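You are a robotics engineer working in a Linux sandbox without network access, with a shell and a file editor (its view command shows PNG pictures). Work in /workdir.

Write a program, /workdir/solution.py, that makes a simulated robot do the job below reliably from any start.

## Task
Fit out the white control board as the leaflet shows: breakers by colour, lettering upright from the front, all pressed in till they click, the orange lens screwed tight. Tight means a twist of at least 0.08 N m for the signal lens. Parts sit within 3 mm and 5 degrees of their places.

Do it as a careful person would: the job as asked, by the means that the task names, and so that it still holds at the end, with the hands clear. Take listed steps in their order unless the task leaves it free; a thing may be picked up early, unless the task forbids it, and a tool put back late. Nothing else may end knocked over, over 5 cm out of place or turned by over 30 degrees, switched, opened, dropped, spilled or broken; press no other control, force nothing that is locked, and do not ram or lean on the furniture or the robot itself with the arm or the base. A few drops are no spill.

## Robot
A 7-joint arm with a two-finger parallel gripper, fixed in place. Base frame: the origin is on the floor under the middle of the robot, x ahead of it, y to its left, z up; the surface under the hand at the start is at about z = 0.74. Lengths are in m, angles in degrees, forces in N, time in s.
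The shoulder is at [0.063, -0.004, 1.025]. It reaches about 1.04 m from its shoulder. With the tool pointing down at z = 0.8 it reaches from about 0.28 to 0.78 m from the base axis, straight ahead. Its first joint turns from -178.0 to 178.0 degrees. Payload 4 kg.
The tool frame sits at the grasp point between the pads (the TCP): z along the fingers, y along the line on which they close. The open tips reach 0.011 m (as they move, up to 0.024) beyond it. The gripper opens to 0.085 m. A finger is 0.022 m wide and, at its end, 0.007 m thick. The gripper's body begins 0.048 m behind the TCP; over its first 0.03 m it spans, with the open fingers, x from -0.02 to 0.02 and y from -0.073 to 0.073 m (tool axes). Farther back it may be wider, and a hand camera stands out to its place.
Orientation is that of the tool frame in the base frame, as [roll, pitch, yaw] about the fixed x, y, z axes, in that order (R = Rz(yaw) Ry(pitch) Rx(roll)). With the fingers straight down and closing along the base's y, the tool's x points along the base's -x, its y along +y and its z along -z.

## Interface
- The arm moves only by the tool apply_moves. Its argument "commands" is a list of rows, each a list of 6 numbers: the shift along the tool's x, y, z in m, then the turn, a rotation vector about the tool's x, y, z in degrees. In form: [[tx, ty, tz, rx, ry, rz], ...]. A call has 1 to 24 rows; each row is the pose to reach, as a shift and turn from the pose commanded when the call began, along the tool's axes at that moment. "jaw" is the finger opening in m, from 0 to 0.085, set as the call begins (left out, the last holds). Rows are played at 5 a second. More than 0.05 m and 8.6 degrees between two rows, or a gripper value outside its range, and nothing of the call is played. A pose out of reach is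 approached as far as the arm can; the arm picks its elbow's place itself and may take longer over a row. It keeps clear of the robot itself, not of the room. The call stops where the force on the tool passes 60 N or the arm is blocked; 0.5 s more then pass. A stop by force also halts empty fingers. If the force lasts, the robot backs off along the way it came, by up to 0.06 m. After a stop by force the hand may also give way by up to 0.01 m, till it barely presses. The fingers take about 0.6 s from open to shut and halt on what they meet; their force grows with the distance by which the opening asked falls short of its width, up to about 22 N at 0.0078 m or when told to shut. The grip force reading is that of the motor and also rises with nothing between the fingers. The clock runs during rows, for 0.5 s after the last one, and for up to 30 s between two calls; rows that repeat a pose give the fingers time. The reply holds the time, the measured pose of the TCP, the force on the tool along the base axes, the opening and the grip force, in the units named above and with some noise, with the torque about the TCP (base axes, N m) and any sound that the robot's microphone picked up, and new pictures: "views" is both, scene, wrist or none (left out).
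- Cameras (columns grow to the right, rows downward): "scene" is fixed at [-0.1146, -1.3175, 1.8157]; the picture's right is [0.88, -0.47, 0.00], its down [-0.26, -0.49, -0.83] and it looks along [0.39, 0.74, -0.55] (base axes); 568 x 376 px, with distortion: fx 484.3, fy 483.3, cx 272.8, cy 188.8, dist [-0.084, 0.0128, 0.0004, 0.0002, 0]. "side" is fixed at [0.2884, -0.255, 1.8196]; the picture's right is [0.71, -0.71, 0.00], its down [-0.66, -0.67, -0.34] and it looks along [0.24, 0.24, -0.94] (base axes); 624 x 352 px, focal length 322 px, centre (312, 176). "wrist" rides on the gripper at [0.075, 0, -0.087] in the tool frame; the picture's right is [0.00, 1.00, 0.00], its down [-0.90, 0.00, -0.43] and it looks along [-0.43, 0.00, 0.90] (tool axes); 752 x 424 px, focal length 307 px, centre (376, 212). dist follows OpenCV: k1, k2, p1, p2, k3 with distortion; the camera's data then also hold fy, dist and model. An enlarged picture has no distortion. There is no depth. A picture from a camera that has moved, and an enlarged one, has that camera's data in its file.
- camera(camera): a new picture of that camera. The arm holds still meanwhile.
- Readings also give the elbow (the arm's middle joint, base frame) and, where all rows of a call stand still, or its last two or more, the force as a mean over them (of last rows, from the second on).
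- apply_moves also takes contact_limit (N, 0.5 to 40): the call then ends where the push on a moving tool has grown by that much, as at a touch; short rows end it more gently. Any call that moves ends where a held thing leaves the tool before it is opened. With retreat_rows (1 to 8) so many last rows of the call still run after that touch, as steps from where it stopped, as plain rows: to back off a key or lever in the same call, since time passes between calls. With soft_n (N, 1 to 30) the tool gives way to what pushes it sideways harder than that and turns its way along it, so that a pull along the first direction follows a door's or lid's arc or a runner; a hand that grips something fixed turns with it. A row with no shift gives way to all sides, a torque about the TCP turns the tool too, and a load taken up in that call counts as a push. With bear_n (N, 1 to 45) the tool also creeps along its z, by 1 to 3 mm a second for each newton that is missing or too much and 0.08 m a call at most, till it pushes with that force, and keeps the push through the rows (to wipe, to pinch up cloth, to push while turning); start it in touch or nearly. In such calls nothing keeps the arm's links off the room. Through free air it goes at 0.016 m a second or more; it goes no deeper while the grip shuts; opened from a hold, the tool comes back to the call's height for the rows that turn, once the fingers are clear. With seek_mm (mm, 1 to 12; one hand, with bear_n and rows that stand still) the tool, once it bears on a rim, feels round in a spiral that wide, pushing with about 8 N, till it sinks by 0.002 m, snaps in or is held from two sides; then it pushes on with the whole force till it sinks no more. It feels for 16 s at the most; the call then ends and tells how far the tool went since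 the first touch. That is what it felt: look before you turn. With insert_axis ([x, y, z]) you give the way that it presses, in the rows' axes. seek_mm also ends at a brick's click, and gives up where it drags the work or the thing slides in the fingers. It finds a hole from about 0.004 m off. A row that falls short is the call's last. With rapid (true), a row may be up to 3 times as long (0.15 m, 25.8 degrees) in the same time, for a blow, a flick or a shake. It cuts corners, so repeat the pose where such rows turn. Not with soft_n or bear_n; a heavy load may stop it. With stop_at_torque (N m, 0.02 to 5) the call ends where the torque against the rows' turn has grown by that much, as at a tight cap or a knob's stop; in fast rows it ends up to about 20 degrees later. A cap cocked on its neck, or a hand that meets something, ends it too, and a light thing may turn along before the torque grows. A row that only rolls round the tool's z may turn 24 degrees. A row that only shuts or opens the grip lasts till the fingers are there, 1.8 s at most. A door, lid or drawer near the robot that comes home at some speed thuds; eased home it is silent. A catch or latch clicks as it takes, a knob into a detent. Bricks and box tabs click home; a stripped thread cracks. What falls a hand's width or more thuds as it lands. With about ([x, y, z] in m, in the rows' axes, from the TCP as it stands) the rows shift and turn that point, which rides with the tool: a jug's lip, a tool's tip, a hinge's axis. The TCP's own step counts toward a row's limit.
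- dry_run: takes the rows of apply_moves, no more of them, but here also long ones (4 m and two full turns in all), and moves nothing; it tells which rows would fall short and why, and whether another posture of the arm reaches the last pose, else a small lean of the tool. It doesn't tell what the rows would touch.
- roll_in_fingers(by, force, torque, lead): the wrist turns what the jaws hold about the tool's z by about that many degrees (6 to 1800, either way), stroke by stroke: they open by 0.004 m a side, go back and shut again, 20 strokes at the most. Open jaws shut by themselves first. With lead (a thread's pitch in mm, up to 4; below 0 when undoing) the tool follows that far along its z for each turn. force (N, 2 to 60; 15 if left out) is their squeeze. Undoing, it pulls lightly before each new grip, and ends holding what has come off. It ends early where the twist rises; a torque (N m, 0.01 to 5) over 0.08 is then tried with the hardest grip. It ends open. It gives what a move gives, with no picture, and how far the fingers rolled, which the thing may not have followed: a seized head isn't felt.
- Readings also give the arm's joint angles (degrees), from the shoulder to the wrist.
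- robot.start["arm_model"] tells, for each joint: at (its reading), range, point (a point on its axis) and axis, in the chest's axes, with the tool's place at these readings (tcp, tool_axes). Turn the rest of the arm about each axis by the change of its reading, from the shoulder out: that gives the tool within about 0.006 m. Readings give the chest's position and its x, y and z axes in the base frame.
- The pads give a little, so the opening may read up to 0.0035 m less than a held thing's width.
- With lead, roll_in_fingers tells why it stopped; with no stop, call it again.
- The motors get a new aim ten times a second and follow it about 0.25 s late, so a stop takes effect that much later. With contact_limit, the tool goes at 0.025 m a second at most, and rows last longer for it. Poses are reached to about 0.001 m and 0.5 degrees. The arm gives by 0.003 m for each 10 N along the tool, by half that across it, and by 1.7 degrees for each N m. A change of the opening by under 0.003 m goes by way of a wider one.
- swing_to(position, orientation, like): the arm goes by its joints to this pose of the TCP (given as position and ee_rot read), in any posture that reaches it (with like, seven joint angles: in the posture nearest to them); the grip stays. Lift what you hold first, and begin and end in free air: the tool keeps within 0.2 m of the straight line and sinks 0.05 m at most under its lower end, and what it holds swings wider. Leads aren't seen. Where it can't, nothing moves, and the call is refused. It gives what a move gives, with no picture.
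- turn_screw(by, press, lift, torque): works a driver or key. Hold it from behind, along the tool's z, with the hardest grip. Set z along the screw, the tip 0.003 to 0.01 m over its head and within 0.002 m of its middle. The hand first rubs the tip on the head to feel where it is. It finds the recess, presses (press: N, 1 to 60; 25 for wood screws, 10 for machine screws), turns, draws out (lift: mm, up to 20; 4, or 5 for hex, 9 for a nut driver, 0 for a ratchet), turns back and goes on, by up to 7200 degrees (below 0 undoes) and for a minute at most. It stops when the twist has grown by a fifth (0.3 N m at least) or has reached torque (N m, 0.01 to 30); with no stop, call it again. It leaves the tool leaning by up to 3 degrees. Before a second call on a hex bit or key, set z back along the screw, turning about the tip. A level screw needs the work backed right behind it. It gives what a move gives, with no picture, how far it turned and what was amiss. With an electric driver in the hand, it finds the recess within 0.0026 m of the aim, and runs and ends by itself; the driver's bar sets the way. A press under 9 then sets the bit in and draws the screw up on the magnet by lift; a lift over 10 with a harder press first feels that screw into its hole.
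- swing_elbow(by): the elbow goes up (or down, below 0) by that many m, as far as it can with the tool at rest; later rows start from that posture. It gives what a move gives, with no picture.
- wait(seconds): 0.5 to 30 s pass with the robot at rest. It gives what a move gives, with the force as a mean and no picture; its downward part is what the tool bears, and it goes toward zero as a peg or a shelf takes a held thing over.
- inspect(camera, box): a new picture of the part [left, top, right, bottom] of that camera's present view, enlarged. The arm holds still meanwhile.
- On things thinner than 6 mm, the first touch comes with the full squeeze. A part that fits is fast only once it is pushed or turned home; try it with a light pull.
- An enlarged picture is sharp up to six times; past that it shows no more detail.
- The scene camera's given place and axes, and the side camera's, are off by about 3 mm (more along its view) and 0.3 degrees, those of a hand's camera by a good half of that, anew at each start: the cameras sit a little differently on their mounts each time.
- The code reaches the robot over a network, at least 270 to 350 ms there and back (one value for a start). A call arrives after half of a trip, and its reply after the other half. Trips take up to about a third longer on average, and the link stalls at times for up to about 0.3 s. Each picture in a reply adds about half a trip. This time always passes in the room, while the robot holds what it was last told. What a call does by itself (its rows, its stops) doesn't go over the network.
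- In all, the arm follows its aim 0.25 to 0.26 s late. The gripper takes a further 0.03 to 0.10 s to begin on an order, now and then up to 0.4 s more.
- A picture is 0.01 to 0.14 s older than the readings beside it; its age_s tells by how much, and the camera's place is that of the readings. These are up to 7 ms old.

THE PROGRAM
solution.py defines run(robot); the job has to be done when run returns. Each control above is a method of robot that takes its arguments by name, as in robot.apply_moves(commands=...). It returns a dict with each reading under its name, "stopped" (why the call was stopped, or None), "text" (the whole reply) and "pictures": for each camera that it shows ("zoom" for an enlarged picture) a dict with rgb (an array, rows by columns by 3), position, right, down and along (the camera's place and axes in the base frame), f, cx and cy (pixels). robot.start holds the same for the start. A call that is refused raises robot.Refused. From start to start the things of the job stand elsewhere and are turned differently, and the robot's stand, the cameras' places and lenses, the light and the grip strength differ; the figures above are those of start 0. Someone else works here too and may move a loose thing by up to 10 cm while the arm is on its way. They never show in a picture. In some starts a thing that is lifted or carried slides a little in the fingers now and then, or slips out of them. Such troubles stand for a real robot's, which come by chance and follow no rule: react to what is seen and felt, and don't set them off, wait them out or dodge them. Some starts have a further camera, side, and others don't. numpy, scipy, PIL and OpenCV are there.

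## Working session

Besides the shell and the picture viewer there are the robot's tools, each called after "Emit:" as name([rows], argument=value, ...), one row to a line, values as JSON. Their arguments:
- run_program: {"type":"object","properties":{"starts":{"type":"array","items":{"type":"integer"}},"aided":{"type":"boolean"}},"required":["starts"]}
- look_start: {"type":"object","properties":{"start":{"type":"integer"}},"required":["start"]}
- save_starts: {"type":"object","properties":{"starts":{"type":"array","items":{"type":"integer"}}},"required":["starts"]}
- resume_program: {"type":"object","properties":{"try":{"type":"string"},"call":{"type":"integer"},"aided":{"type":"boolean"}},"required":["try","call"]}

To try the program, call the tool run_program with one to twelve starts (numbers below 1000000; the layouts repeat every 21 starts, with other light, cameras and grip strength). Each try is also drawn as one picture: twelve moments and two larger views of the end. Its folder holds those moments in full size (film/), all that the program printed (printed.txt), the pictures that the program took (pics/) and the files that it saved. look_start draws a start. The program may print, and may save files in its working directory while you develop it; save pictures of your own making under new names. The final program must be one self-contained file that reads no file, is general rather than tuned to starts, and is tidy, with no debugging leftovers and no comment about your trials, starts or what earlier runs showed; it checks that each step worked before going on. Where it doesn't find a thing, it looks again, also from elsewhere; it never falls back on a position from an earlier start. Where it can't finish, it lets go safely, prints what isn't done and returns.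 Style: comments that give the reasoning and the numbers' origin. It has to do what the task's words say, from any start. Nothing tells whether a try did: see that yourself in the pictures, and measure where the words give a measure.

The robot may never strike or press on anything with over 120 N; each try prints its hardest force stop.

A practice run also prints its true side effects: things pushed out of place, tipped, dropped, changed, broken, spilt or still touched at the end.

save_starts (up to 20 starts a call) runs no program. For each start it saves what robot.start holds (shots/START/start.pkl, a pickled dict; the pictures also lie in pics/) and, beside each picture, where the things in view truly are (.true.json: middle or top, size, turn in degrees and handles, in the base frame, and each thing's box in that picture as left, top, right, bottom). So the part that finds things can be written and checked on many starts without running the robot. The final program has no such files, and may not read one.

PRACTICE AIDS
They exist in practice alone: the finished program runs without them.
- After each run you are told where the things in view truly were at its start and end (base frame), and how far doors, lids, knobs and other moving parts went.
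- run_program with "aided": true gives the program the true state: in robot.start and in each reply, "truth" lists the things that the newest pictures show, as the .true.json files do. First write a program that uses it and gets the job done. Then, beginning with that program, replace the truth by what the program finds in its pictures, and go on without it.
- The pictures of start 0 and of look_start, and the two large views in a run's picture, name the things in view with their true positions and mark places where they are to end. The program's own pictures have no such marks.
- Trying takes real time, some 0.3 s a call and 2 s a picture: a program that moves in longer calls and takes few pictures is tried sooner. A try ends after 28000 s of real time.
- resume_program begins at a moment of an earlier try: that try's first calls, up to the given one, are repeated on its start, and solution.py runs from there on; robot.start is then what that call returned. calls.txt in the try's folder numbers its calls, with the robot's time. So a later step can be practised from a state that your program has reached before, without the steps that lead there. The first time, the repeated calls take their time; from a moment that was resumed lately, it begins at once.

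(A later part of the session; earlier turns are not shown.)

```bash
cd /workdir && cat src/b_models.py src/c_sight.py
```

```text
# ------------------------------------------------------------------ models

# How each surface looks once the picture is balanced so that the grey table
# reads (1, 1, 1): its red, green and blue when lit from above, the spread of
# its hue, and the least and most brightness that shade and gloss give it.
PALETTE = {
    'table': ((1.00, 1.00, 1.00), 0.016, 0.58, 1.25),
    'wood': ((1.36, 1.13, 0.80), 0.022, 0.55, 1.25),
    'white': ((1.70, 1.67, 1.61), 0.020, 0.62, 1.25),
    'black': ((0.45, 0.44, 0.44), 0.030, 0.30, 1.50),
    'grey': ((1.03, 1.04, 1.10), 0.018, 0.40, 1.35),
    'metal': ((1.00, 1.00, 1.02), 0.028, 0.35, 1.80),
    'fins': ((1.00, 1.00, 1.00), 0.028, 0.80, 2.00),
    'red': ((1.32, 0.42, 0.46), 0.060, 0.50, 1.50),
    'orange': ((1.86, 0.94, 0.32), 0.045, 0.33, 1.40),
    'yellow': ((1.88, 1.50, 0.36), 0.042, 0.33, 1.40),
    'green': ((0.54, 1.20, 0.59), 0.050, 0.33, 1.45),
    'blue': ((0.42, 0.57, 1.32), 0.055, 0.35, 1.50),
    'purple': ((0.77, 0.64, 1.18), 0.035, 0.35, 1.50),
}
COLOUR = {name: index for index, name in enumerate(PALETTE)}
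CORNERS = np.array(list(itertools.product((-1.0, 1.0), repeat=3)))


class Piece:
    """A convex piece of one colour, given by points on its hull.
    A trim piece (port, fin, dot) sits on its part's top face."""

    def __init__(self, colour, cloud, trim=False):
        self.colour, self.cloud, self.trim = COLOUR[colour], np.array(cloud, float), trim
        low, high = self.cloud.min(0), self.cloud.max(0)
        self.centre, self.half = (low + high) / 2, (high - low) / 2
        # Trim counts for more: it alone tells a part's front from its back.
        self.sharp, self.weight = True, 4 if trim else 1


def block(colour, centre, size, radius=0.0, trim=False):
    """A box with its edges rounded."""
    inner = CORNERS * (np.array(size) / 2 - radius)
    if radius:
        octant = unit(np.array(list(itertools.product((0.0, 1.0), repeat=3))[1:]))
        inner = (inner[:, None] + radius * CORNERS[:, None] * octant).reshape(-1, 3)
    return Piece(colour, inner + centre, trim)


def round_piece(colour, x, y, profile, sides=24, trim=False):
    """An upright solid of revolution from (radius, height) pairs."""
    angles = np.arange(sides) * 2 * np.pi / sides
    return Piece(colour, [(x + r * np.cos(a), y + r * np.sin(a), z)
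                          for r, z in profile for a in angles], trim)


class Boxes:
    """Oriented boxes: what can be bumped into, and what hides things."""

    def __init__(self, poses=(), halves=()):
        self.poses = np.reshape(poses, (-1, 4, 4))
        self.halves = np.reshape(halves, (-1, 3))

    @staticmethod
    def round(pieces):
        return Boxes([pose(p=p.centre) for p in pieces], [p.half for p in pieces])

    def __add__(self, other):
        return Boxes(np.r_[self.poses, other.poses], np.r_[self.halves, other.halves])

    def at(self, T):
        return Boxes(T @ self.poses, self.halves)

    def corners(self):
        return place(self.poses, CORNERS * self.halves[:, None])

    def near(self, point, radius):
        local = place(inverse(self.poses), point[None])[:, 0]
        keep = length(np.maximum(np.abs(local) - self.halves, 0)) < radius
        return Boxes(self.poses[keep], self.halves[keep])

    def hide(self, eye, points, shrink):
        """Which points lie behind one of the boxes, each a little shrunk."""
        into = inverse(self.poses)
        start = place(into, eye[None])
        ray = place(into, points) - start
        ray[ray == 0] = 1e-9
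        half = np.maximum(self.halves - shrink, 0)[:, None]
        a, b = (-half - start) / ray, (half - start) / ray
        enter, leave = np.minimum(a, b).max(-1), np.maximum(a, b).min(-1)
        return ((enter < leave) & (enter < 1) & (leave > 0)).any(0)

    def clearance(self, movers, poses, cap=12.0):
        """For each pose of the moving boxes, the least gap to these, up to cap.
        The gap between two boxes is taken along their best separating axis."""
        moved = poses[:, None] @ movers.poses
        extent = (np.abs(moved[..., :3, :3]) @ movers.halves[..., None])[..., 0]
        own_extent = (np.abs(self.poses[:, :3, :3]) @ self.halves[..., None])[..., 0]
        apart = np.abs(moved[:, :, None, :3, 3] - self.poses[:, :3, 3]) - extent[:, :, None] - own_extent
        which, mover, own = np.nonzero(apart.max(-1) < cap)
        relative = inverse(self.poses)[own] @ moved[which, mover]
        theirs = np.swapaxes(relative[:, :3, :3], 1, 2)
        ours = np.broadcast_to(np.eye(3), theirs.shape)
        across = np.cross(ours[:, :, None], theirs[:, None]).reshape(-1, 9, 3)
        axes = np.concatenate([ours, theirs, np.where(length(across)[..., None] > 0.05, unit(across), EZ)], 1)
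        gaps = (np.abs(axes @ relative[:, :3, 3:]) - np.abs(axes) @ self.halves[own][..., None]
                - np.abs(axes @ relative[:, :3, :3]) @ movers.halves[mover][..., None])
        least = np.full(len(poses), cap)
        np.minimum.at(least, which, gaps[..., 0].max(1))
        return least


class Model:
    """A kind of part. Its origin is the middle of the body; z is up and x runs
    along the lettering. Sizes were measured in close pictures."""

    def __init__(self, name, pieces, key, twins):
        self.name, self.pieces, self.key = name, pieces, COLOUR[key]
        self.half = pieces[0].half
        self.boxes = Boxes.round([p for p in pieces if not p.trim])
        self.cloud = np.vstack([p.cloud for p in pieces])
        self.foot, self.top = self.cloud[:, 2].min(), self.cloud[:, 2].max()
        # Turns about z that leave the part looking the same.
        self.twins = pose(about(EZ, np.arange(twins) * 360 / twins))
        self.is_round = twins > 2
        self.spread_spots()

    def spread_spots(self):
        """Spots all over the surface, each with its normal, colour and weight."""
        spots = []
        for piece in self.pieces:
            if self.is_round:
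                spots += self.round_spots(piece)
                continue
            pitch = 3.5 if piece.weight > 1 else max(4.0, length(self.half) / 6.5)
            for axis, sign in [(2, 1)] if piece.trim else itertools.product(range(3), (-1, 1)):
                counts = np.maximum(np.round(2 * piece.half / pitch), 1).astype(int)
                counts[axis] = 1
                cells = 2 * piece.half / counts
                weight = np.prod(np.delete(cells, axis)) * piece.weight
                normal = sign * np.eye(3)[axis]
                for cell in np.ndindex(*counts):
                    spot = piece.centre - piece.half + cells * np.add(cell, 0.5)
                    spot += normal * piece.half
                    probe = spot + 0.2 * normal
                    if not any(np.all(np.abs(probe - other.centre) < other.half)
                               for other in self.pieces):
                        spots.append((*spot, *normal, piece.colour, weight))
        spots = np.array(spots, np.float32)
        self.spots, self.normals = spots[:, :3], spots[:, 3:6]
        self.spot_colours, self.weights = spots[:, 6].astype(int), spots[:, 7]

    @staticmethod
    def round_spots(piece):
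        """The corner points of a round piece serve as its spots."""
        area = 4 * np.pi * piece.half[0] * piece.half[2] / len(piece.cloud[::2])
        return [(*(0.95 * p), *unit(p), piece.colour, area) for p in piece.cloud[::2]]


def module(name, colour, size, ports, key):
    """A box with a row of ports along the front of its top face."""
    pitch = (size[0] - 12) / len(ports)
    trim = [block(port, ((i - (len(ports) - 1) / 2) * pitch, 9 - size[1] / 2, size[2] / 2 + 0.5),
                  (pitch - 3, 9, 1), trim=True) for i, port in enumerate(ports)]
    return Model(name, [block(colour, (0, 0, 0), size, 2.7)] + trim, key, 1)


def controller():
    fins = block('fins', (0, 0, 12), (32, 28, 4), trim=True)
    # Seven fins side by side: a patch to know it by, but no outline to fit.
    fins.sharp, fins.weight = False, 1
    dots = [round_piece('red' if x * y > 0 else 'fins', x, y, [(3.5, 10), (3.5, 11.5)], 12, True)
            for x in (-27, 27) for y in (-8, 8)]
    return Model('speed controller', [block('black', (0, 0, 0), (70, 34, 20), 2.5), fins] + dots,
                 'red', 2)


def breaker(colour):
    return Model(colour + ' breaker',
                 [block(colour, (0, 0, 0), (30, 10, 26), 1.8),
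                  block('metal', (0, 0, -17), (22, 4, 8)),
                  block(colour, (0, 0, -16), (8, 5, 6))], colour, 2)


def lens():
    profile = [(8, -18.5), (16, -18.5), (16, -12), (16, -6.5), (15.6, -1), (15.2, 4), (15, 9),
               (13.2, 13), (9.2, 16.5), (2, 18.5)]
    return Model('signal lens', [round_piece('orange', 0, 0, profile, 25)], 'orange', 12)


COMPUTER = module('computer', 'grey', (84, 56, 24), ('black', 'yellow', 'black', 'green'), 'green')
REGULATOR = module('regulator', 'blue', (44, 32, 20), ('white', 'red'), 'blue')
RADIO = module('radio', 'purple', (70, 44, 20), ('white', 'white', 'black'), 'purple')
LENS, CONTROLLER = lens(), controller()
ORANGE, GREEN, YELLOW = (breaker(colour) for colour in ('orange', 'green', 'yellow'))
BREAKERS = (ORANGE, GREEN, YELLOW)

# The board's frame has its origin on the white plate under the middle of the
# power block, x away from the side marked FRONT and y to the left.
PLATE_Z, WOOD_TOP, TABLE_TOP = 759.0, -8.0, -19.0
FRAME_HEIGHT, SLOT_TOP, SOCKET = 6.0, 22.0, (126.0, -143.0)


class Seat:
    """Where a part is to go: its pose there and the height of the rim that its
    foot has to pass, both in the board's frame. The kinds are frame, slot and
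    socket, and holder and bench for setting things aside."""

    def __init__(self, kind, model, x, y, foot, rim, R=np.eye(3)):
        self.kind, self.model, self.foot, self.rim = kind, model, foot, rim
        self.pose = pose(R, (x, y, foot - (model.cloud @ R[2]).min()))

    def __str__(self):
        return '%s for the %s at (%.0f, %.0f)' % (self.model.name, self.kind, *self.pose[:2, 3])


def leaflet_steps():
    """The leaflet's steps in their order, with its plan of breaker colours.
    Lettering runs along -y, which is upright from the front."""
    def framed(model, x, y):
        return Seat('frame', model, x, y, 0.5, FRAME_HEIGHT, about(EZ, -90))

    def slotted(model, *spots):
        return [Seat('slot', model, x, y, 14.5, SLOT_TOP) for x, y in spots]

    return ([framed(COMPUTER, 126, 122), framed(REGULATOR, 126, 32), framed(RADIO, 126, -52),
             Seat('socket', LENS, *SOCKET, 13, 26)]
            + [framed(CONTROLLER, x, y) for x in (32, -34) for y in (122, -122)]
            + slotted(ORANGE, (30, 39), (30, -39), (-30, 39), (-30, -39))
            + slotted(GREEN, (30, 13), (-30, -13))
            + slotted(YELLOW, (30, -13), (-30, 13)))


def holder_seats(model):
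    return [Seat('holder', model, x, y, WOOD_TOP + 2, WOOD_TOP + 10) for x, y in HOLDERS]


SEATS = leaflet_steps()
# The breakers come in holders on the wood, four on either side of the plate.
HOLDERS = [(-68, side * y) for side in (1, -1) for y in (235, 275, 315, 355)]
BREAKER_SPOTS = np.array([seat.pose for seat in holder_seats(ORANGE) + SEATS if seat.model in BREAKERS])


def frame_walls(seat):
    """A frame's four walls: 3 mm thick, 0.3 mm off the part, chamfered inside."""
    half = seat.model.half[1::-1] + 0.3
    section = [(0, 0), (3, 0), (3, FRAME_HEIGHT), (1.2, FRAME_HEIGHT), (0, FRAME_HEIGHT - 1.8)]
    walls = []
    for axis, sign in itertools.product((0, 1), (-1, 1)):
        cloud = np.array([(sign * (half[axis] + out), end * (half[1 - axis] + 3), z)
                          for out, z in section for end in (-1, 1)])
        walls.append(Piece('black', cloud[:, [axis, 1 - axis, 2]] + [*seat.pose[:2, 3], 0]))
    return walls


WOOD = block('wood', (40, 0, -13.5), (300, 800, 11))
PLATE = block('white', (46, 0, -4), (228, 360, 8))
# Black on white, these give the sharpest edges that the board has.
LANDMARKS = ([wall for seat in SEATS if seat.kind == 'frame' for wall in frame_walls(seat)]
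             + [block('black', (0, 0, 6), (112, 112, 12), 2.0)])
FITTINGS = ([block('black', (*seat.pose[:2, 3], 17), (32.4, 14.6, 10))
             for seat in SEATS if seat.model in BREAKERS]
            + [block('black', (x, y, -3), (32.4, 14.6, 10)) for x, y in HOLDERS]
            + [round_piece('black', *SOCKET, [(18, 0), (18, 11)]),
               round_piece('black', *SOCKET, [(10, 11), (10, 19)]),
               round_piece('white', *SOCKET, [(5, 19), (5, 26)])])
FIXTURES = [WOOD, PLATE] + LANDMARKS + FITTINGS


def finger_tip(opening):
    """How far the tips reach past the TCP. They swing on 57.5 mm links, which
    gives the stated 11 mm when open and 24 mm when shut."""
    return 11 + np.sqrt(57.5 ** 2 - (opening / 2 - 5.7) ** 2) - 44


def span(x, y, z):
    """Centre and half size of the box between three pairs of bounds."""
    bounds = np.array([x, y, z], float)
    return bounds.mean(1), np.abs(bounds[:, 1] - bounds[:, 0]) / 2


def finger_boxes(opening):
    """Tip, pad and knuckle of either finger, in the tool's frame."""
    tip, inner = finger_tip(opening), opening / 2
    spans = [span((-wide, wide), (side * inner, side * (inner + thick)), z)
             for side in (-1, 1) for wide, thick, z in (
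                 (11, 7, (tip - 6.5, tip)), (11, 13, (tip - 38, tip - 6.5)),
                 (17, 22, (tip - 46, tip - 38)), (20, 33, (tip - 62, tip - 46)))]
    return Boxes([pose(p=c) for c, _ in spans], [h for _, h in spans])


def hand_boxes(opening):
    """The fingers, the gripper's body, the wrist and the camera."""
    spans = [span((-20, 20), (-73, 73), (-78, -48)), span((-46, 46), (-46, 46), (-300, -70)),
             span((-56, -30), (-18, 18), (-125, -83)), span((40, 100), (-47, 47), (-180, -78))]
    return finger_boxes(opening) + Boxes([pose(p=c) for c, _ in spans], [h for _, h in spans])


# ------------------------------------------------------------------- sight

HIDDEN, UNKNOWN = len(PALETTE), len(PALETTE) + 1
LEVELS, LEVEL_STEP = 64, 0.04


def colour_table():
    """Log-likelihood of every quantised colour for every surface. The floor
    keeps glints, print and blur from counting for too much."""
    rgb = (np.indices((LEVELS,) * 3).reshape(3, -1).T + 0.5) * LEVEL_STEP

    def hue(c):
        return np.stack([c[..., 0] - c[..., 1], c[..., 1] - c[..., 2]], -1) \
            / (c.sum(-1, keepdims=True) + 0.15)

    seen, bright = hue(rgb), rgb.mean(1)
    table = np.zeros((len(PALETTE) + 2, len(rgb)), np.float32)
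    for index, (colour, spread, least, most) in enumerate(PALETTE.values()):
        colour = np.array(colour)
        shade = np.log(bright / colour.mean())
        off = np.maximum(np.maximum(np.log(least) - shade, shade - np.log(most)), 0)
        # Grain and quantising blur the hue of dark pixels most, and gloss and
        # blur change how strong a colour is by about a fifth.
        wide = np.hypot(spread, 0.012 / bright)
        shift, strength = seen - hue(colour), length(hue(colour))
        paler = shift @ unit(hue(colour))
        miss = ((length(shift) ** 2 - paler ** 2) / wide ** 2
                + paler ** 2 / (wide ** 2 + (0.2 * strength) ** 2))
        table[index] = np.maximum(-0.5 * miss - 0.5 * (off / 0.1) ** 2, -4)
    # A second half serves where red is burnt out and may truly be any higher.
    cube = table.reshape(len(table), LEVELS, -1)
    burnt = np.maximum.accumulate(cube[:, ::-1], axis=1)[:, ::-1]
    return np.c_[table, burnt.reshape(table.shape)]


LIKELIHOOD = colour_table()


def hull(uv):
    return cv2.convexHull(uv.astype(np.float32), returnPoints=False)[:, 0]


class View:
    """One picture of the hand camera. Its place is taken from the TCP reading
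    and the mount, which the board calibrates, rather than as given."""

    def __init__(self, picture, tool, opening, mount):
        self.rgb, self.f = picture['rgb'], picture['f']
        self.middle = np.array([picture['cx'], picture['cy']]) - 0.5
        self.size = np.array(self.rgb.shape[1::-1])
        self.tool, self.opening = tool, opening
        self.anchor = pose(camera_axes(picture), tool[:3, 3])
        self.remount(mount)
        self.fingers = np.zeros(self.rgb.shape[:2], np.uint8)
        palm = Boxes(pose(p=(0, 0, -55)), (20, 60, 20))
        for corners in (finger_boxes(opening) + palm).at(tool).corners():
            self.fill(self.fingers, corners, 1)

    def remount(self, mount):
        self.pose = self.anchor @ mount
        self.eye = self.pose[:3, 3]
        lens = np.array([[self.f, 0, self.middle[0]], [0, self.f, self.middle[1]], [0, 0, 1]])
        self.matrix = lens @ inverse(self.pose)[:3]

    def project(self, points):
        """Pixel (column, row) and depth."""
        p = points @ self.matrix[:, :3].T + self.matrix[:, 3]
        depth = np.maximum(p[..., 2], 1.0)
        return p[..., :2] / depth[..., None], depth

    def rays(self, uv):
        """Directions of pixels, one unit deep."""
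        flat = (uv - self.middle) / self.f
        return flat @ self.pose[:3, :2].T + self.pose[:3, 2]

    def on_level(self, uv, z):
        rays = self.rays(uv)
        return self.eye + rays * ((z - self.eye[2]) / np.minimum(rays[..., 2], -1e-3))[..., None]

    def shows(self, uv, margin=2):
        inside = np.all((uv >= margin) & (uv <= self.size - 1 - margin), -1)
        u, v = np.moveaxis(np.clip(np.round(uv), 0, self.size - 1).astype(int), -1, 0)
        return inside & (self.fingers[v, u] == 0)

    def fill(self, canvas, cloud, value):
        uv, depth = self.project(cloud)
        if depth.min() > 5:
            cv2.fillConvexPoly(canvas, np.round(uv[hull(uv)] * 8).astype(np.int32),
                               int(value), shift=3)

    def sample(self, image, uv):
        uv = uv.astype(np.float32)
        return cv2.remap(image, uv[..., 0], uv[..., 1], cv2.INTER_LINEAR,
                         borderMode=cv2.BORDER_REPLICATE)

    def settle(self, board, leaflet, tint):
        """Work out what the picture would show without loose parts, and take
        its exposure from that. Returns the colour of the table in it."""
        self.scenery = np.full(self.rgb.shape[:2], COLOUR['table'], np.uint8)
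        grid = np.indices(self.scenery.shape)[::-1].transpose(1, 2, 0)
        spot = place(inverse(board), self.on_level(grid, board[2, 3] + TABLE_TOP))
        self.scenery[(np.abs(spot[..., 1]) > 580) | (np.abs(spot[..., 0] - 15) > 380)] = HIDDEN
        self.scenery[np.all(np.abs(spot[..., :2] - WOOD.centre[:2]) < WOOD.half[:2], -1)] = COLOUR['wood']
        for piece in FIXTURES:
            self.fill(self.scenery, place(board, piece.cloud), piece.colour)
        for corners in leaflet.corners():
            self.fill(self.scenery, corners, UNKNOWN)
        self.scenery[self.fingers > 0] = HIDDEN
        labels, rgb = self.scenery[::4, ::4], self.rgb[::4, ::4]
        plain = labels <= COLOUR['white']
        known = np.array([entry[0] for entry in PALETTE.values()])
        ratios = rgb[plain] / known[labels[plain]] if plain.sum() > 200 else np.full((1, 3), 130.0)
        # The plate is often burnt out, which spoils its hue.
        hues = ratios[labels[plain] != COLOUR['white']] if tint is None else tint[None]
        tint = np.median(hues / np.maximum(hues.mean(1, keepdims=True), 1), axis=0)
        tint = tint / tint.mean()
        smooth = cv2.GaussianBlur(self.rgb.astype(np.float32), (0, 0), 0.6)
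        exposure = (tint * np.median(ratios.mean(1))).astype(np.float32)
        self.image, self.burnt = smooth / exposure, 240 / exposure[0]
        self.codes = self.encode(self.image)
        return tint

    def encode(self, colours):
        """The columns of LIKELIHOOD that these colours fall in."""
        red, green, blue = np.moveaxis(np.clip(colours / LEVEL_STEP, 0, LEVELS - 1).astype(np.int32), -1, 0)
        return (((colours[..., 0] > self.burnt) * LEVELS + red) * LEVELS + green) * LEVELS + blue


def camera_axes(picture):
    u, _, vt = np.linalg.svd(np.c_[picture['right'], picture['down'], picture['along']])
    return u @ vt


def outline(view, pieces, T, spacing):
    """Points on the visible outlines of the pieces, in the model's frame, with
    their outward normals in the picture and their colours."""
    eye = place(inverse(T), view.eye[None])[0]
    drawn = []
    for piece in pieces:
        uv, depth = view.project(place(T, piece.cloud))
        seen_from_above = eye[2] - piece.centre[2] > 0.2 * length(eye)
        if depth.min() < 20 or (piece.trim and not seen_from_above):
            continue
        ring = hull(uv)
        if len(ring) > 2:
            sides = uv[np.roll(ring, -1)] - uv[ring]
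            drawn.append((piece, ring, uv[ring], unit(sides[:, ::-1] * [1, -1]), length(sides),
                          spacing * view.f / depth.mean()))
    found = []
    for piece, ring, corners, normals, sides, step in drawn:
        if not piece.sharp:
            continue
        ends = np.cumsum(sides)
        marks = np.linspace(0, ends[-1], max(int(ends[-1] / max(step, 2)), 8), endpoint=False)
        side = np.searchsorted(ends, marks, 'right')
        t = 1 - (ends[side] - marks) / sides[side]
        a, b = piece.cloud[ring[side]], piece.cloud[np.roll(ring, -1)[side]]
        points = a + (b - a) * t[:, None]
        outside = view.project(place(T, points))[0] + normals[side]
        keep = view.shows(outside)
        for other, _, other_corners, other_normals, _, _ in drawn:
            if other is not piece and (other.trim or not piece.trim):
                offsets = outside @ other_normals.T - np.sum(other_corners * other_normals, 1)
                keep &= offsets.max(1) > 0.5
        found.append(np.c_[points, normals[side], np.full(len(side), piece.colour)][keep])
    found = np.vstack(found + [np.zeros((0, 6))])
    return found[:, :3], found[:, 3:5], found[:, 5].astype(int)


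def find_edges(view, uv, normals, colours, reach):
    """Along each normal, the offset in pixels to the nearest strong step that
    has the right colour inside, and how far that step is to be trusted."""
    step = max(0.5, reach / 16)
    rise, clear = 2, 4
    count = int(np.ceil(reach / step)) + 1
    offsets = np.arange(-count - clear, count + clear + 1) * step
    profile = view.sample(view.image, uv[:, None] + normals[:, None] * offsets[:, None])
    fits = LIKELIHOOD[colours[:, None], view.encode(profile)]

    def at(values, by):
        return values[:, clear + by:values.shape[1] - clear + by]

    slope = length(at(profile, rise) - at(profile, -rise))
    inside, outside = at(fits, -clear), at(fits, clear)
    belief = np.exp(0.4 * inside) / (1 + np.exp(-2 * (inside - outside)))
    score = np.minimum(slope, 0.3 + 0.1 * slope) * belief
    score *= np.exp(-0.5 * (offsets[clear:-clear] / reach) ** 2)
    peak = (slope[:, 1:-1] >= slope[:, :-2]) & (slope[:, 1:-1] > slope[:, 2:])
    score = score[:, 1:-1] * peak
    best, rows = score.argmax(1) + 1, np.arange(len(uv))
    before, top, after = (slope[rows, best + by] for by in (-1, 0, 1))
    between = np.clip(0.5 * (before - after) / np.minimum(before - 2 * top + after, -1e-6), -1, 1)
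    trust = np.clip((score[rows, best - 1] - 0.015) / 0.1, 0, 1)
    return offsets[clear + best] + between * step, trust


def edge_terms(view, pieces, T, reach, blockers, spacing):
    """For outline points: where they are, how their pixel offset to the edge
    found changes as they move, that offset, and a robust weight."""
    points, normals, colours = outline(view, pieces, T, spacing)
    points = place(T, points)
    keep = ~blockers.hide(view.eye, points, 0.5)
    points, normals, colours = points[keep], normals[keep], colours[keep]
    if not len(points):
        return points, points, np.zeros(0), np.zeros(0), np.zeros(0)
    uv, depth = view.project(points)
    scale = view.f / np.median(depth)
    window = max(reach * scale, 2.0)
    # Rounded edges darken, so outlines show about 0.2 mm inside the true ones.
    offset, trust = find_edges(view, uv - 0.2 * scale * normals, normals, colours, window)
    slant = np.sum(normals * (uv - view.middle), 1) / view.f
    slope = (np.c_[normals, -slant] @ view.pose[:3, :3].T) * (view.f / depth)[:, None]
    # Neither the pixels nor the models are better than this.
    noise = np.hypot(0.35, 0.15 * scale)
    agrees = trust / (1 + (offset / max(noise, window / 3)) ** 2) ** 2
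    return points, slope, offset, agrees / noise ** 2, agrees


def motion_columns(points, slope, origin):
    return np.c_[slope, np.radians(np.cross(points - origin, slope))]
```

```bash
cd /workdir && cat src/d_board.py src/e_parts.py
```

```text
# --------------------------------------------------------------- the board

def spot_board(view):
    """The board's rough pose, by matching a drawing of it at every turn against
    the picture laid flat on the plate's level. Also returns the correlation."""
    cell, reach = 4.0, 232
    xs, ys = np.arange(150, 1150, cell), np.arange(-750, 750, cell)
    grid = np.stack(np.broadcast_arrays(xs[:, None], ys, PLATE_Z + 3), -1)
    uv = view.project(grid)[0]
    # Blue sets the plate apart from the wood better than brightness does.
    flat = view.sample(cv2.GaussianBlur(view.rgb[..., 2].astype(np.float32), (0, 0), 1.2), uv)
    seen = view.shows(uv)
    flat[~seen] = np.median(flat[seen])
    best = (-1.0, None)
    for yaw in np.arange(-180, 180, 4.0):
        drawing = np.full((4 * reach // 2 + 4,) * 2, 0.45, np.float32)
        for piece in [PLATE] + LANDMARKS + FITTINGS[-3:-2]:
            corners = ((piece.cloud - PLATE.centre) @ about(EZ, yaw).T)[:, 1::-1] + reach + 2
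            cv2.fillConvexPoly(drawing, np.round(corners[hull(corners)]).astype(np.int32),
                               1.0 if piece is PLATE else 0.25)
        drawing = cv2.resize(drawing, None, fx=1 / cell, fy=1 / cell, interpolation=cv2.INTER_AREA)
        _, score, _, (col, row) = cv2.minMaxLoc(
            cv2.matchTemplate(flat, cv2.GaussianBlur(drawing, (0, 0), 0.8), cv2.TM_CCOEFF_NORMED))
        if score > best[0]:
            middle = np.array([xs[row] + reach, ys[col] + reach, PLATE_Z])
            best = (score, pose(about(EZ, yaw), middle) @ pose(p=PLATE.centre * [-1, -1, 0]))
    return best


def calibrate(views, board, mount):
    """Fit the board's pose and the camera's mount together to the board's
    edges. Turning the hand between views is what tells the two apart.
    Also returns the share of edge points that agree."""
    # Priors: the stated error of the mount; the board lies level on the table.
    firmness = 1 / np.array([50, 50, 1, 0.01, 0.01, 10, 3, 3, 3, 0.3, 0.3, 0.3]) ** 2
    total = np.zeros(12)
    total[2] = board[2, 3] - PLATE_Z
    for reach in (10, 8, 6, 4, 3, 2, 2, 1.5, 1.5, 1.5):
        normal, pull, shares = np.diag(firmness), -firmness * total, []
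        for view in views:
            view.remount(mount)
            points, slope, offset, weight, agrees = edge_terms(view, LANDMARKS, board, reach, Boxes(), 6)
            of_camera = -motion_columns(points, slope, view.eye).reshape(-1, 2, 3) @ view.anchor[:3, :3]
            J = np.c_[motion_columns(points, slope, board[:3, 3]), of_camera.reshape(-1, 6)]
            # Neighbouring points share their errors; a tenth of them count.
            normal += 0.1 * (J.T * weight) @ J
            pull += 0.1 * (J.T * weight) @ offset
            shares += list(agrees)
        step = np.linalg.solve(normal, pull)
        total += step
        board, mount = nudged(board, step[:6]), nudged(mount, step[6:])
    for view in views:
        view.remount(mount)
    return board, mount, np.mean(shares) if shares else 0.0


def find_leaflet(views, board):
    """The leaflet as boxes. The card is 420 mm wide and leans back by 31 degrees
    from a line 215 mm behind the power block; how far to the side it stands is
    read from the steps in brightness at its two edges."""
    card = pose(about(EY, 31), (215, 0, TABLE_TOP))
    shifts, heights = np.arange(-90, 91, 2.0), np.arange(10, 170, 8.0)
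    steps = np.zeros(len(shifts))
    for view, side in itertools.product(views, (-1, 1)):
        bright = []
        for half_width in (206, 214):
            points = np.stack(np.broadcast_arrays(0, shifts[:, None] + side * half_width, heights), -1)
            uv = view.project(place(board @ card, points))[0]
            bright.append(np.where(view.shows(uv), view.sample(view.image, uv).mean(-1), np.nan))
        steps += np.clip(np.nan_to_num(bright[0] - bright[1]), -0.3, 0.3).sum(1)
    middle = shifts[steps.argmax()]
    return Boxes([card @ pose(p=(2, middle, 165)), pose(p=(315, middle, TABLE_TOP))],
                 [(8, 215, 165), (95, 215, 6)]).at(board)


# --------------------------------------------------------- the loose parts

# The 24 ways to lay a box on one of its faces with its edges along the axes.
BOX_TURNS = np.round(Rotation.create_group('O').as_matrix())
# Upright, on a long side, on an end, and the same three turned over.
SIDES = turn([(0, 0, 0), (90, 0, 0), (0, 90, 0), (180, 0, 0), (-90, 0, 0), (0, -90, 0)])


def evidence(model, poses, scenes):
    """For each pose: how much better the pictures are explained with the part
    there than without it, and how well its colours fit (0 to 1).
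    A scene is a view with the surfaces that it would show without the part."""
    poses = poses.astype(np.float32)
    spots = np.c_[model.spots, np.ones(len(model.spots), np.float32)].T
    gain, fitting, seen = np.zeros((3, len(poses)))
    for view, labels in scenes:
        p = ((view.matrix.astype(np.float32) @ poses).reshape(-1, 4) @ spots).reshape(len(poses), 3, -1)
        depth = np.maximum(p[:, 2], 1)
        u, v = (p[:, 0] / depth + 0.5).astype(np.int32), (p[:, 1] / depth + 0.5).astype(np.int32)
        inside = (u > 0) & (u < view.size[0]) & (v > 0) & (v < view.size[1])
        index = np.where(inside, v * view.size[0] + u, 0)
        eye = place(inverse(poses), view.eye[None])[:, 0].astype(np.float32)
        facing = (eye @ model.normals.T - np.sum(model.spots * model.normals, 1)) / length(eye)[:, None]
        label, code = labels.ravel()[index], view.codes.ravel()[index]
        weight = np.maximum(facing, 0) * model.weights * (inside & (label != HIDDEN))
        fit = LIKELIHOOD[model.spot_colours, code]
        # The scenery counts a little less, so that a wrong colour always costs.
        better = fit - 0.7 * LIKELIHOOD[label, code]
        # The black fittings may well stand in front of the part.
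        better = np.where(label == COLOUR['black'], np.maximum(better, -1), better)
        gain += np.sum(weight * better, 1)
        fitting += np.sum(weight * (fit > -3), 1)
        seen += weight.sum(1)
    return gain, fitting / np.maximum(seen, 1)


def climb(poses, score, rng, steps, axes=np.eye(3)):
    """Random search from many poses at once, with steps of about the given six
    sizes along the axes. Each keeps its best variant, the steps shrink, and the
    worse half drops out."""
    values = score(poses)
    for count, scale in ((16, 1.0), (8, 0.6), (4, 0.35), (2, 0.18)):
        order = np.argsort(-values)[:count]
        poses, values = poses[order], values[order]
        for _ in range(np.count_nonzero(steps) // 2 + 1):
            moves = rng.normal(size=(len(poses), 200 // count, 6)) * scale * steps
            moves *= rng.random(moves.shape) < 0.6
            tried = pose(turn(moves[..., 3:] @ axes.T) @ poses[:, None, :3, :3],
                         poses[:, None, :3, 3] + moves[..., :3] @ axes.T)
            marks = score(tried.reshape(-1, 4, 4)).reshape(len(poses), -1)
            rows, best = np.arange(len(poses)), marks.argmax(1)
            gains = marks[rows, best] > values
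            poses[gains], values[gains] = tried[rows, best][gains], marks[rows, best][gains]
    return poses[values.argmax()], values.max()


def firm(*sigmas):
    """Information matrix of a pose known to these three mm and three degrees."""
    return np.diag(1 / np.array(sigmas, float) ** 2)


def refine(model, prior, firmness, views, blockers, reaches=(4, 3, 2, 1.5, 1, 1)):
    """Fit a pose to the edges in the views, sought within the given reaches (mm).
    Returns the pose and the share of outline points that lie on an edge."""
    T = prior
    agreeing = np.zeros(0)
    for reach in reaches:
        away = np.r_[T[:3, 3] - prior[:3, 3], turn_vector(T[:3, :3] @ prior[:3, :3].T)]
        normal, pull, agreeing = firmness.copy(), -firmness @ away, np.zeros(0)
        for view in views:
            points, slope, offset, weight, agrees = edge_terms(view, model.pieces, T, reach, blockers, 2)
            J = motion_columns(points, slope, T[:3, 3])
            normal += 0.2 * (J.T * weight) @ J
            pull += 0.2 * (J.T * weight) @ offset
            agreeing = np.r_[agreeing, agrees]
        T = nudged(T, np.linalg.solve(normal, pull))
    return T, (np.mean(agreeing > 0.3) if len(agreeing) > 12 else 0.0)


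class Part:
    def __init__(self, model, T, views):
        self.model, self.pose, self.views = model, T, views
        self.seat, self.stops = None, 0

    def boxes(self):
        return self.model.boxes.at(self.pose)

    @property
    def centre(self):
        return self.pose[:3, 3]


class World:
    """What is known of the bench: the board, the leaflet and the parts."""

    def __init__(self, board, leaflet):
        self.board, self.leaflet, self.parts = board, leaflet, []
        table = Boxes(pose(p=(0, 0, TABLE_TOP - 50)), (900, 900, 50))
        self.fixed = (table + Boxes.round(FIXTURES)).at(board) + leaflet
        self.rng = np.random.default_rng(0)

    def loose(self):
        return [part for part in self.parts if not part.seat]

    def obstacles(self, *but):
        return sum((part.boxes() for part in self.parts if part not in but), self.fixed)

    def floor(self, points):
        """Height of the flat surface under each point."""
        local = place(inverse(self.board), points)
        level = np.full(points.shape[:-1], TABLE_TOP)
        for piece in (WOOD, PLATE, LANDMARKS[-1]):
            over = np.all(np.abs(local[..., :2] - piece.centre[:2]) < piece.half[:2], -1)
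            level[over] = piece.centre[2] + piece.half[2]
        return level + self.board[2, 3]

    def headroom(self, model, poses):
        """How far a part in each pose is above resting on something flat."""
        feet = model.cloud[::3] if model.is_round else np.vstack(model.boxes.corners())
        points = place(poses, feet)
        return (points[..., 2] - self.floor(points)).min(-1)

    def scenes(self, views, but=None):
        """The views, each with the pixels of the known parts marked as hidden."""
        scenes = [(view, view.scenery.copy()) for view in views]
        for part in self.parts:
            if part is not but:
                grown = place(part.pose, CORNERS * (part.model.half + 1) if not part.model.is_round
                              else part.model.cloud * 1.1)
                for view, labels in scenes:
                    view.fill(labels, grown, HIDDEN)
                    view.fill(labels, place(part.pose, part.model.pieces[-1].cloud), HIDDEN)
        return scenes

    @staticmethod
    def best_views(views, point, count):
        """The nearest views that show a point."""
        showing = [view for view in views if view.shows(view.project(point)[0], 6)]
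        return sorted(showing, key=lambda view: view.project(point)[1] / view.f)[:count]

    def blobs(self, colour, views):
        """Patches of a colour that nothing known explains: (view, pixel, point)."""
        found = []
        for view, labels in self.scenes(views):
            fit = LIKELIHOOD[colour][view.codes]
            mask = (fit > -2.5) & (fit > LIKELIHOOD[labels, view.codes] + 1.5) & (labels < HIDDEN)
            _, _, stats, middles = cv2.connectedComponentsWithStats(mask.astype(np.uint8))
            for area, uv in zip(stats[1:, cv2.CC_STAT_AREA], middles[1:]):
                point = view.on_level(uv, self.board[2, 3] + 10)
                scale = view.project(point)[1] / view.f
                # Half a dot of a controller is the least that is worth a try.
                least = 12 if colour == COLOUR['red'] else 60
                if area >= 4 and area * scale ** 2 > least:
                    found.append((area / scale, view, uv, point))
        return [entry[1:] for entry in sorted(found, key=lambda entry: -entry[0])]

    def rest(self, model, poses, eye):
        """The poses slid along the line of sight till they touch the bench."""
        for _ in range(2):
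            sight = poses[..., :3, 3] - eye
            poses = shifted(poses, sight * (self.headroom(model, poses) / -sight[..., 2])[..., None])
        return poses

    def guesses(self, model, colour, view, uv, count=1500):
        """Poses at any turn in which some spot of that colour falls on the pixel."""
        rng = self.rng
        upright = rng.random(count) < (0.3 if model in BREAKERS else 0.7)
        laid = np.where(upright[:, None, None], np.eye(3), BOX_TURNS[rng.integers(24, size=count)])
        tips = rng.normal(size=(count, 3)) * [1, 1, 0] * rng.choice([0, 8, 25], (count, 1))
        R = turn(tips) @ about(EZ, rng.uniform(0, 360, count)) @ laid
        spots = model.spots[model.spot_colours == colour]
        arm = (R @ spots[rng.integers(len(spots), size=count), :, None])[..., 0]
        return self.rest(model, pose(R, view.on_level(uv, self.board[2, 3] + 10) - arm), view.eye)

    def scorer(self, model, scenes):
        area = model.weights.sum() / 4 * len(scenes)

        def score(poses):
            gap = self.headroom(model, poses)
            # Nothing sinks into the bench, little rests above it, and few
            # parts end up on their heads.
            doubt = (0.1 * np.maximum(-gap - 2, 0) + 0.02 * np.maximum(gap - 2, 0)
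                     + 0.5 * (poses[:, 2, 2] < (-0.5 if model in BREAKERS else 0.5)))
            return evidence(model, poses, scenes)[0] / area - doubt
        return score

    def tilted(self, model, T, eye):
        """Stances at the tilt of T: with the lowest corner on the bench and, if
        it seems too high for that, lying on something else."""
        loose = firm(5, 5, 5, 8, 8, 8)
        corners = model.boxes.at(T).corners().reshape(-1, 3)
        lowest = corners[(corners[:, 2] - self.floor(corners)).argmin()]
        touch = motion_columns(lowest[None], EZ[None], T[:3, 3])
        return ([(self.rest(model, T, eye), loose + touch.T @ touch, 0.0)]
                + [(T, loose, -0.15)] * bool(self.headroom(model, T) > 3))

    def stances(self, model, poses, score, eye):
        """Ways in which the part may rest, found from some rough poses, as
        (pose, firmness, credit). The less freedom, the more credit."""
        loose, _ = climb(poses, score, self.rng, np.array([4, 4, 4, 12, 12, 12]))
        # A box has nearly the same outline when turned over, so try that too.
        flips = self.rest(model, loose @ pose(BOX_TURNS), eye)
        loose, best = climb(np.r_[loose[None], flips], score, self.rng, np.array([2, 2, 2, 6, 6, 6]))
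        found = self.tilted(model, loose, eye) + self.tilted(model, poses[score(poses).argmax()], eye)
        yaws = about(EZ, np.arange(0, 360, 7.5))
        for side in SIDES[:3 if len(model.twins) > 1 else None]:
            flats = self.rest(model, pose(yaws @ side, loose[:3, 3]), eye)
            if side[2, 2] > 0.5 or score(flats).max() > best - 1:
                flat, _ = climb(flats, score, self.rng, np.array([3, 3, 0, 0, 0, 6]))
                # The lens can't stay tilted, though its outline hardly shows that.
                found.append((self.rest(model, flat, eye), firm(5, 5, 0.3, 0.2, 0.2, 8),
                              0.6 if model.is_round else 0.25))
        for spot in self.board @ BREAKER_SPOTS if model in BREAKERS else ():
            if length(spot[:3, 3] - loose[:3, 3]) < 15:
                found.append((spot, firm(0.4, 0.4, 0.3, 0.5, 0.5, 1), 0.45))
        return found

    def fit(self, model, poses, views, but=None):
        """The best fit that can be reached from some rough poses:
        (merit, part), or None if it doesn't look like such a part."""
        scenes, eye = self.scenes(views, but), views[0].eye
        score, obstacles = self.scorer(model, scenes), self.obstacles(but)

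        def judge(rough, firmness, credit):
            T, share = refine(model, rough, firmness, views, obstacles.near(rough[:3, 3], 90))
            return score(T[None])[0] + 2 * share + credit, share, T, credit

        results = [judge(*stance) for stance in self.stances(model, poses, score, eye)]
        merit, share, T, credit = max(results, key=lambda result: result[0])
        if 0.25 < share < 0.65 and merit > 1:
            # A poor outline often means that the tilt is wrong.
            rocked = T @ pose(turn([(a, 0, 0) for a in (-30, -12, 12, 30)] + [(0, -12, 0), (0, 12, 0)]))
            results += [judge(*self.tilted(model, rough, eye)[0]) for rough in rocked]
            merit, share, T, credit = max(results, key=lambda result: result[0])
        colours = evidence(model, T[None], scenes)[1][0]
        self.last = (merit, share, colours, credit); self.all = results
        return (merit, Part(model, T, views)) if share > 0.4 and colours > 0.5 else None

    def missing(self, model):
        return (sum(seat.model is model for seat in SEATS)
                - sum(part.model is model for part in self.parts))

    def search(self, model, views, colour=None):
        """Add parts of this kind that the views show and that aren't known yet."""
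        colour = model.key if colour is None else colour
        while self.missing(model):
            tried, fits = [], []
            for view, uv, point in self.blobs(colour, views):
                claimed = any(length(point - part.centre) < length(model.half) for _, part in fits)
                if claimed or any(length(point - other) < 15 for other in tried) or len(tried) > 11:
                    continue
                tried.append(point)
                result = self.fit(model, self.guesses(model, colour, view, uv),
                                  self.best_views(views, point, 3) or [view])
                fits += [result] if result else []
            taken = []
            for _, part in sorted(fits, key=lambda result: -result[0]):
                apart = all(length(part.centre - other.centre) > 2.5 * model.half.min() for other in taken)
                if apart and self.missing(model):
                    taken.append(part)
                    self.parts.append(part)
            if not taken:
                return

    def agreement(self, part, T, view):
        """How well one view bears out a part in a pose: the evidence for it and
        the share of its outline that is on an edge. None if too little shows."""
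        blockers = self.obstacles(part).near(T[:3, 3], 90)
        points = place(T, part.model.spots[part.model.normals @ T[2, :3] > 0.3])
        if np.mean(view.shows(view.project(points)[0]) & ~blockers.hide(view.eye, points, 0.5)) < 0.5:
            return None
        _, share = refine(part.model, T, firm(0.7, 0.7, 0.7, 1, 1, 1), [view], blockers, (1.5, 1))
        return self.scorer(part.model, self.scenes([view], part))(T[None])[0], share

    def refit(self, part, view):
        """Fit a part again with a new view. The earlier views help with the depth,
        unless the new one contradicts them. False if it isn't there."""
        best = -np.inf
        for views, credit in (([view] + part.views[:2], 0.3), ([view], 0.0))[not part.views:]:
            result = self.fit(part.model, part.pose[None], views, part)
            marks = result and self.agreement(part, result[1].pose, view)
            if marks and marks[0] > 0 and marks[1] > 0.35 and marks[0] + 2 * marks[1] + credit > best:
                best, found = marks[0] + 2 * marks[1] + credit, result[1]
                if marks[1] > 0.7:
                    break
        if np.isfinite(best):
            part.pose, part.views = found.pose, found.views
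        return np.isfinite(best)

    def review(self, view, but=None):
        """Follow up loose parts that are no longer where they were seen."""
        for part in self.loose():
            marks = part is not but and length(part.centre - view.eye) < 450 \
                and self.agreement(part, part.pose, view)
            if marks and (marks[0] < 0.3 or marks[1] < 0.25) and not self.refit(part, view) and marks[0] < 0.3:
                self.parts.remove(part)

    def search_all(self, views):
        for model in KINDS:
            self.search(model, views)


# Big parts first, since their ports and the lens share the breakers' colours.
KINDS = (COMPUTER, RADIO, REGULATOR, LENS, CONTROLLER) + BREAKERS
```

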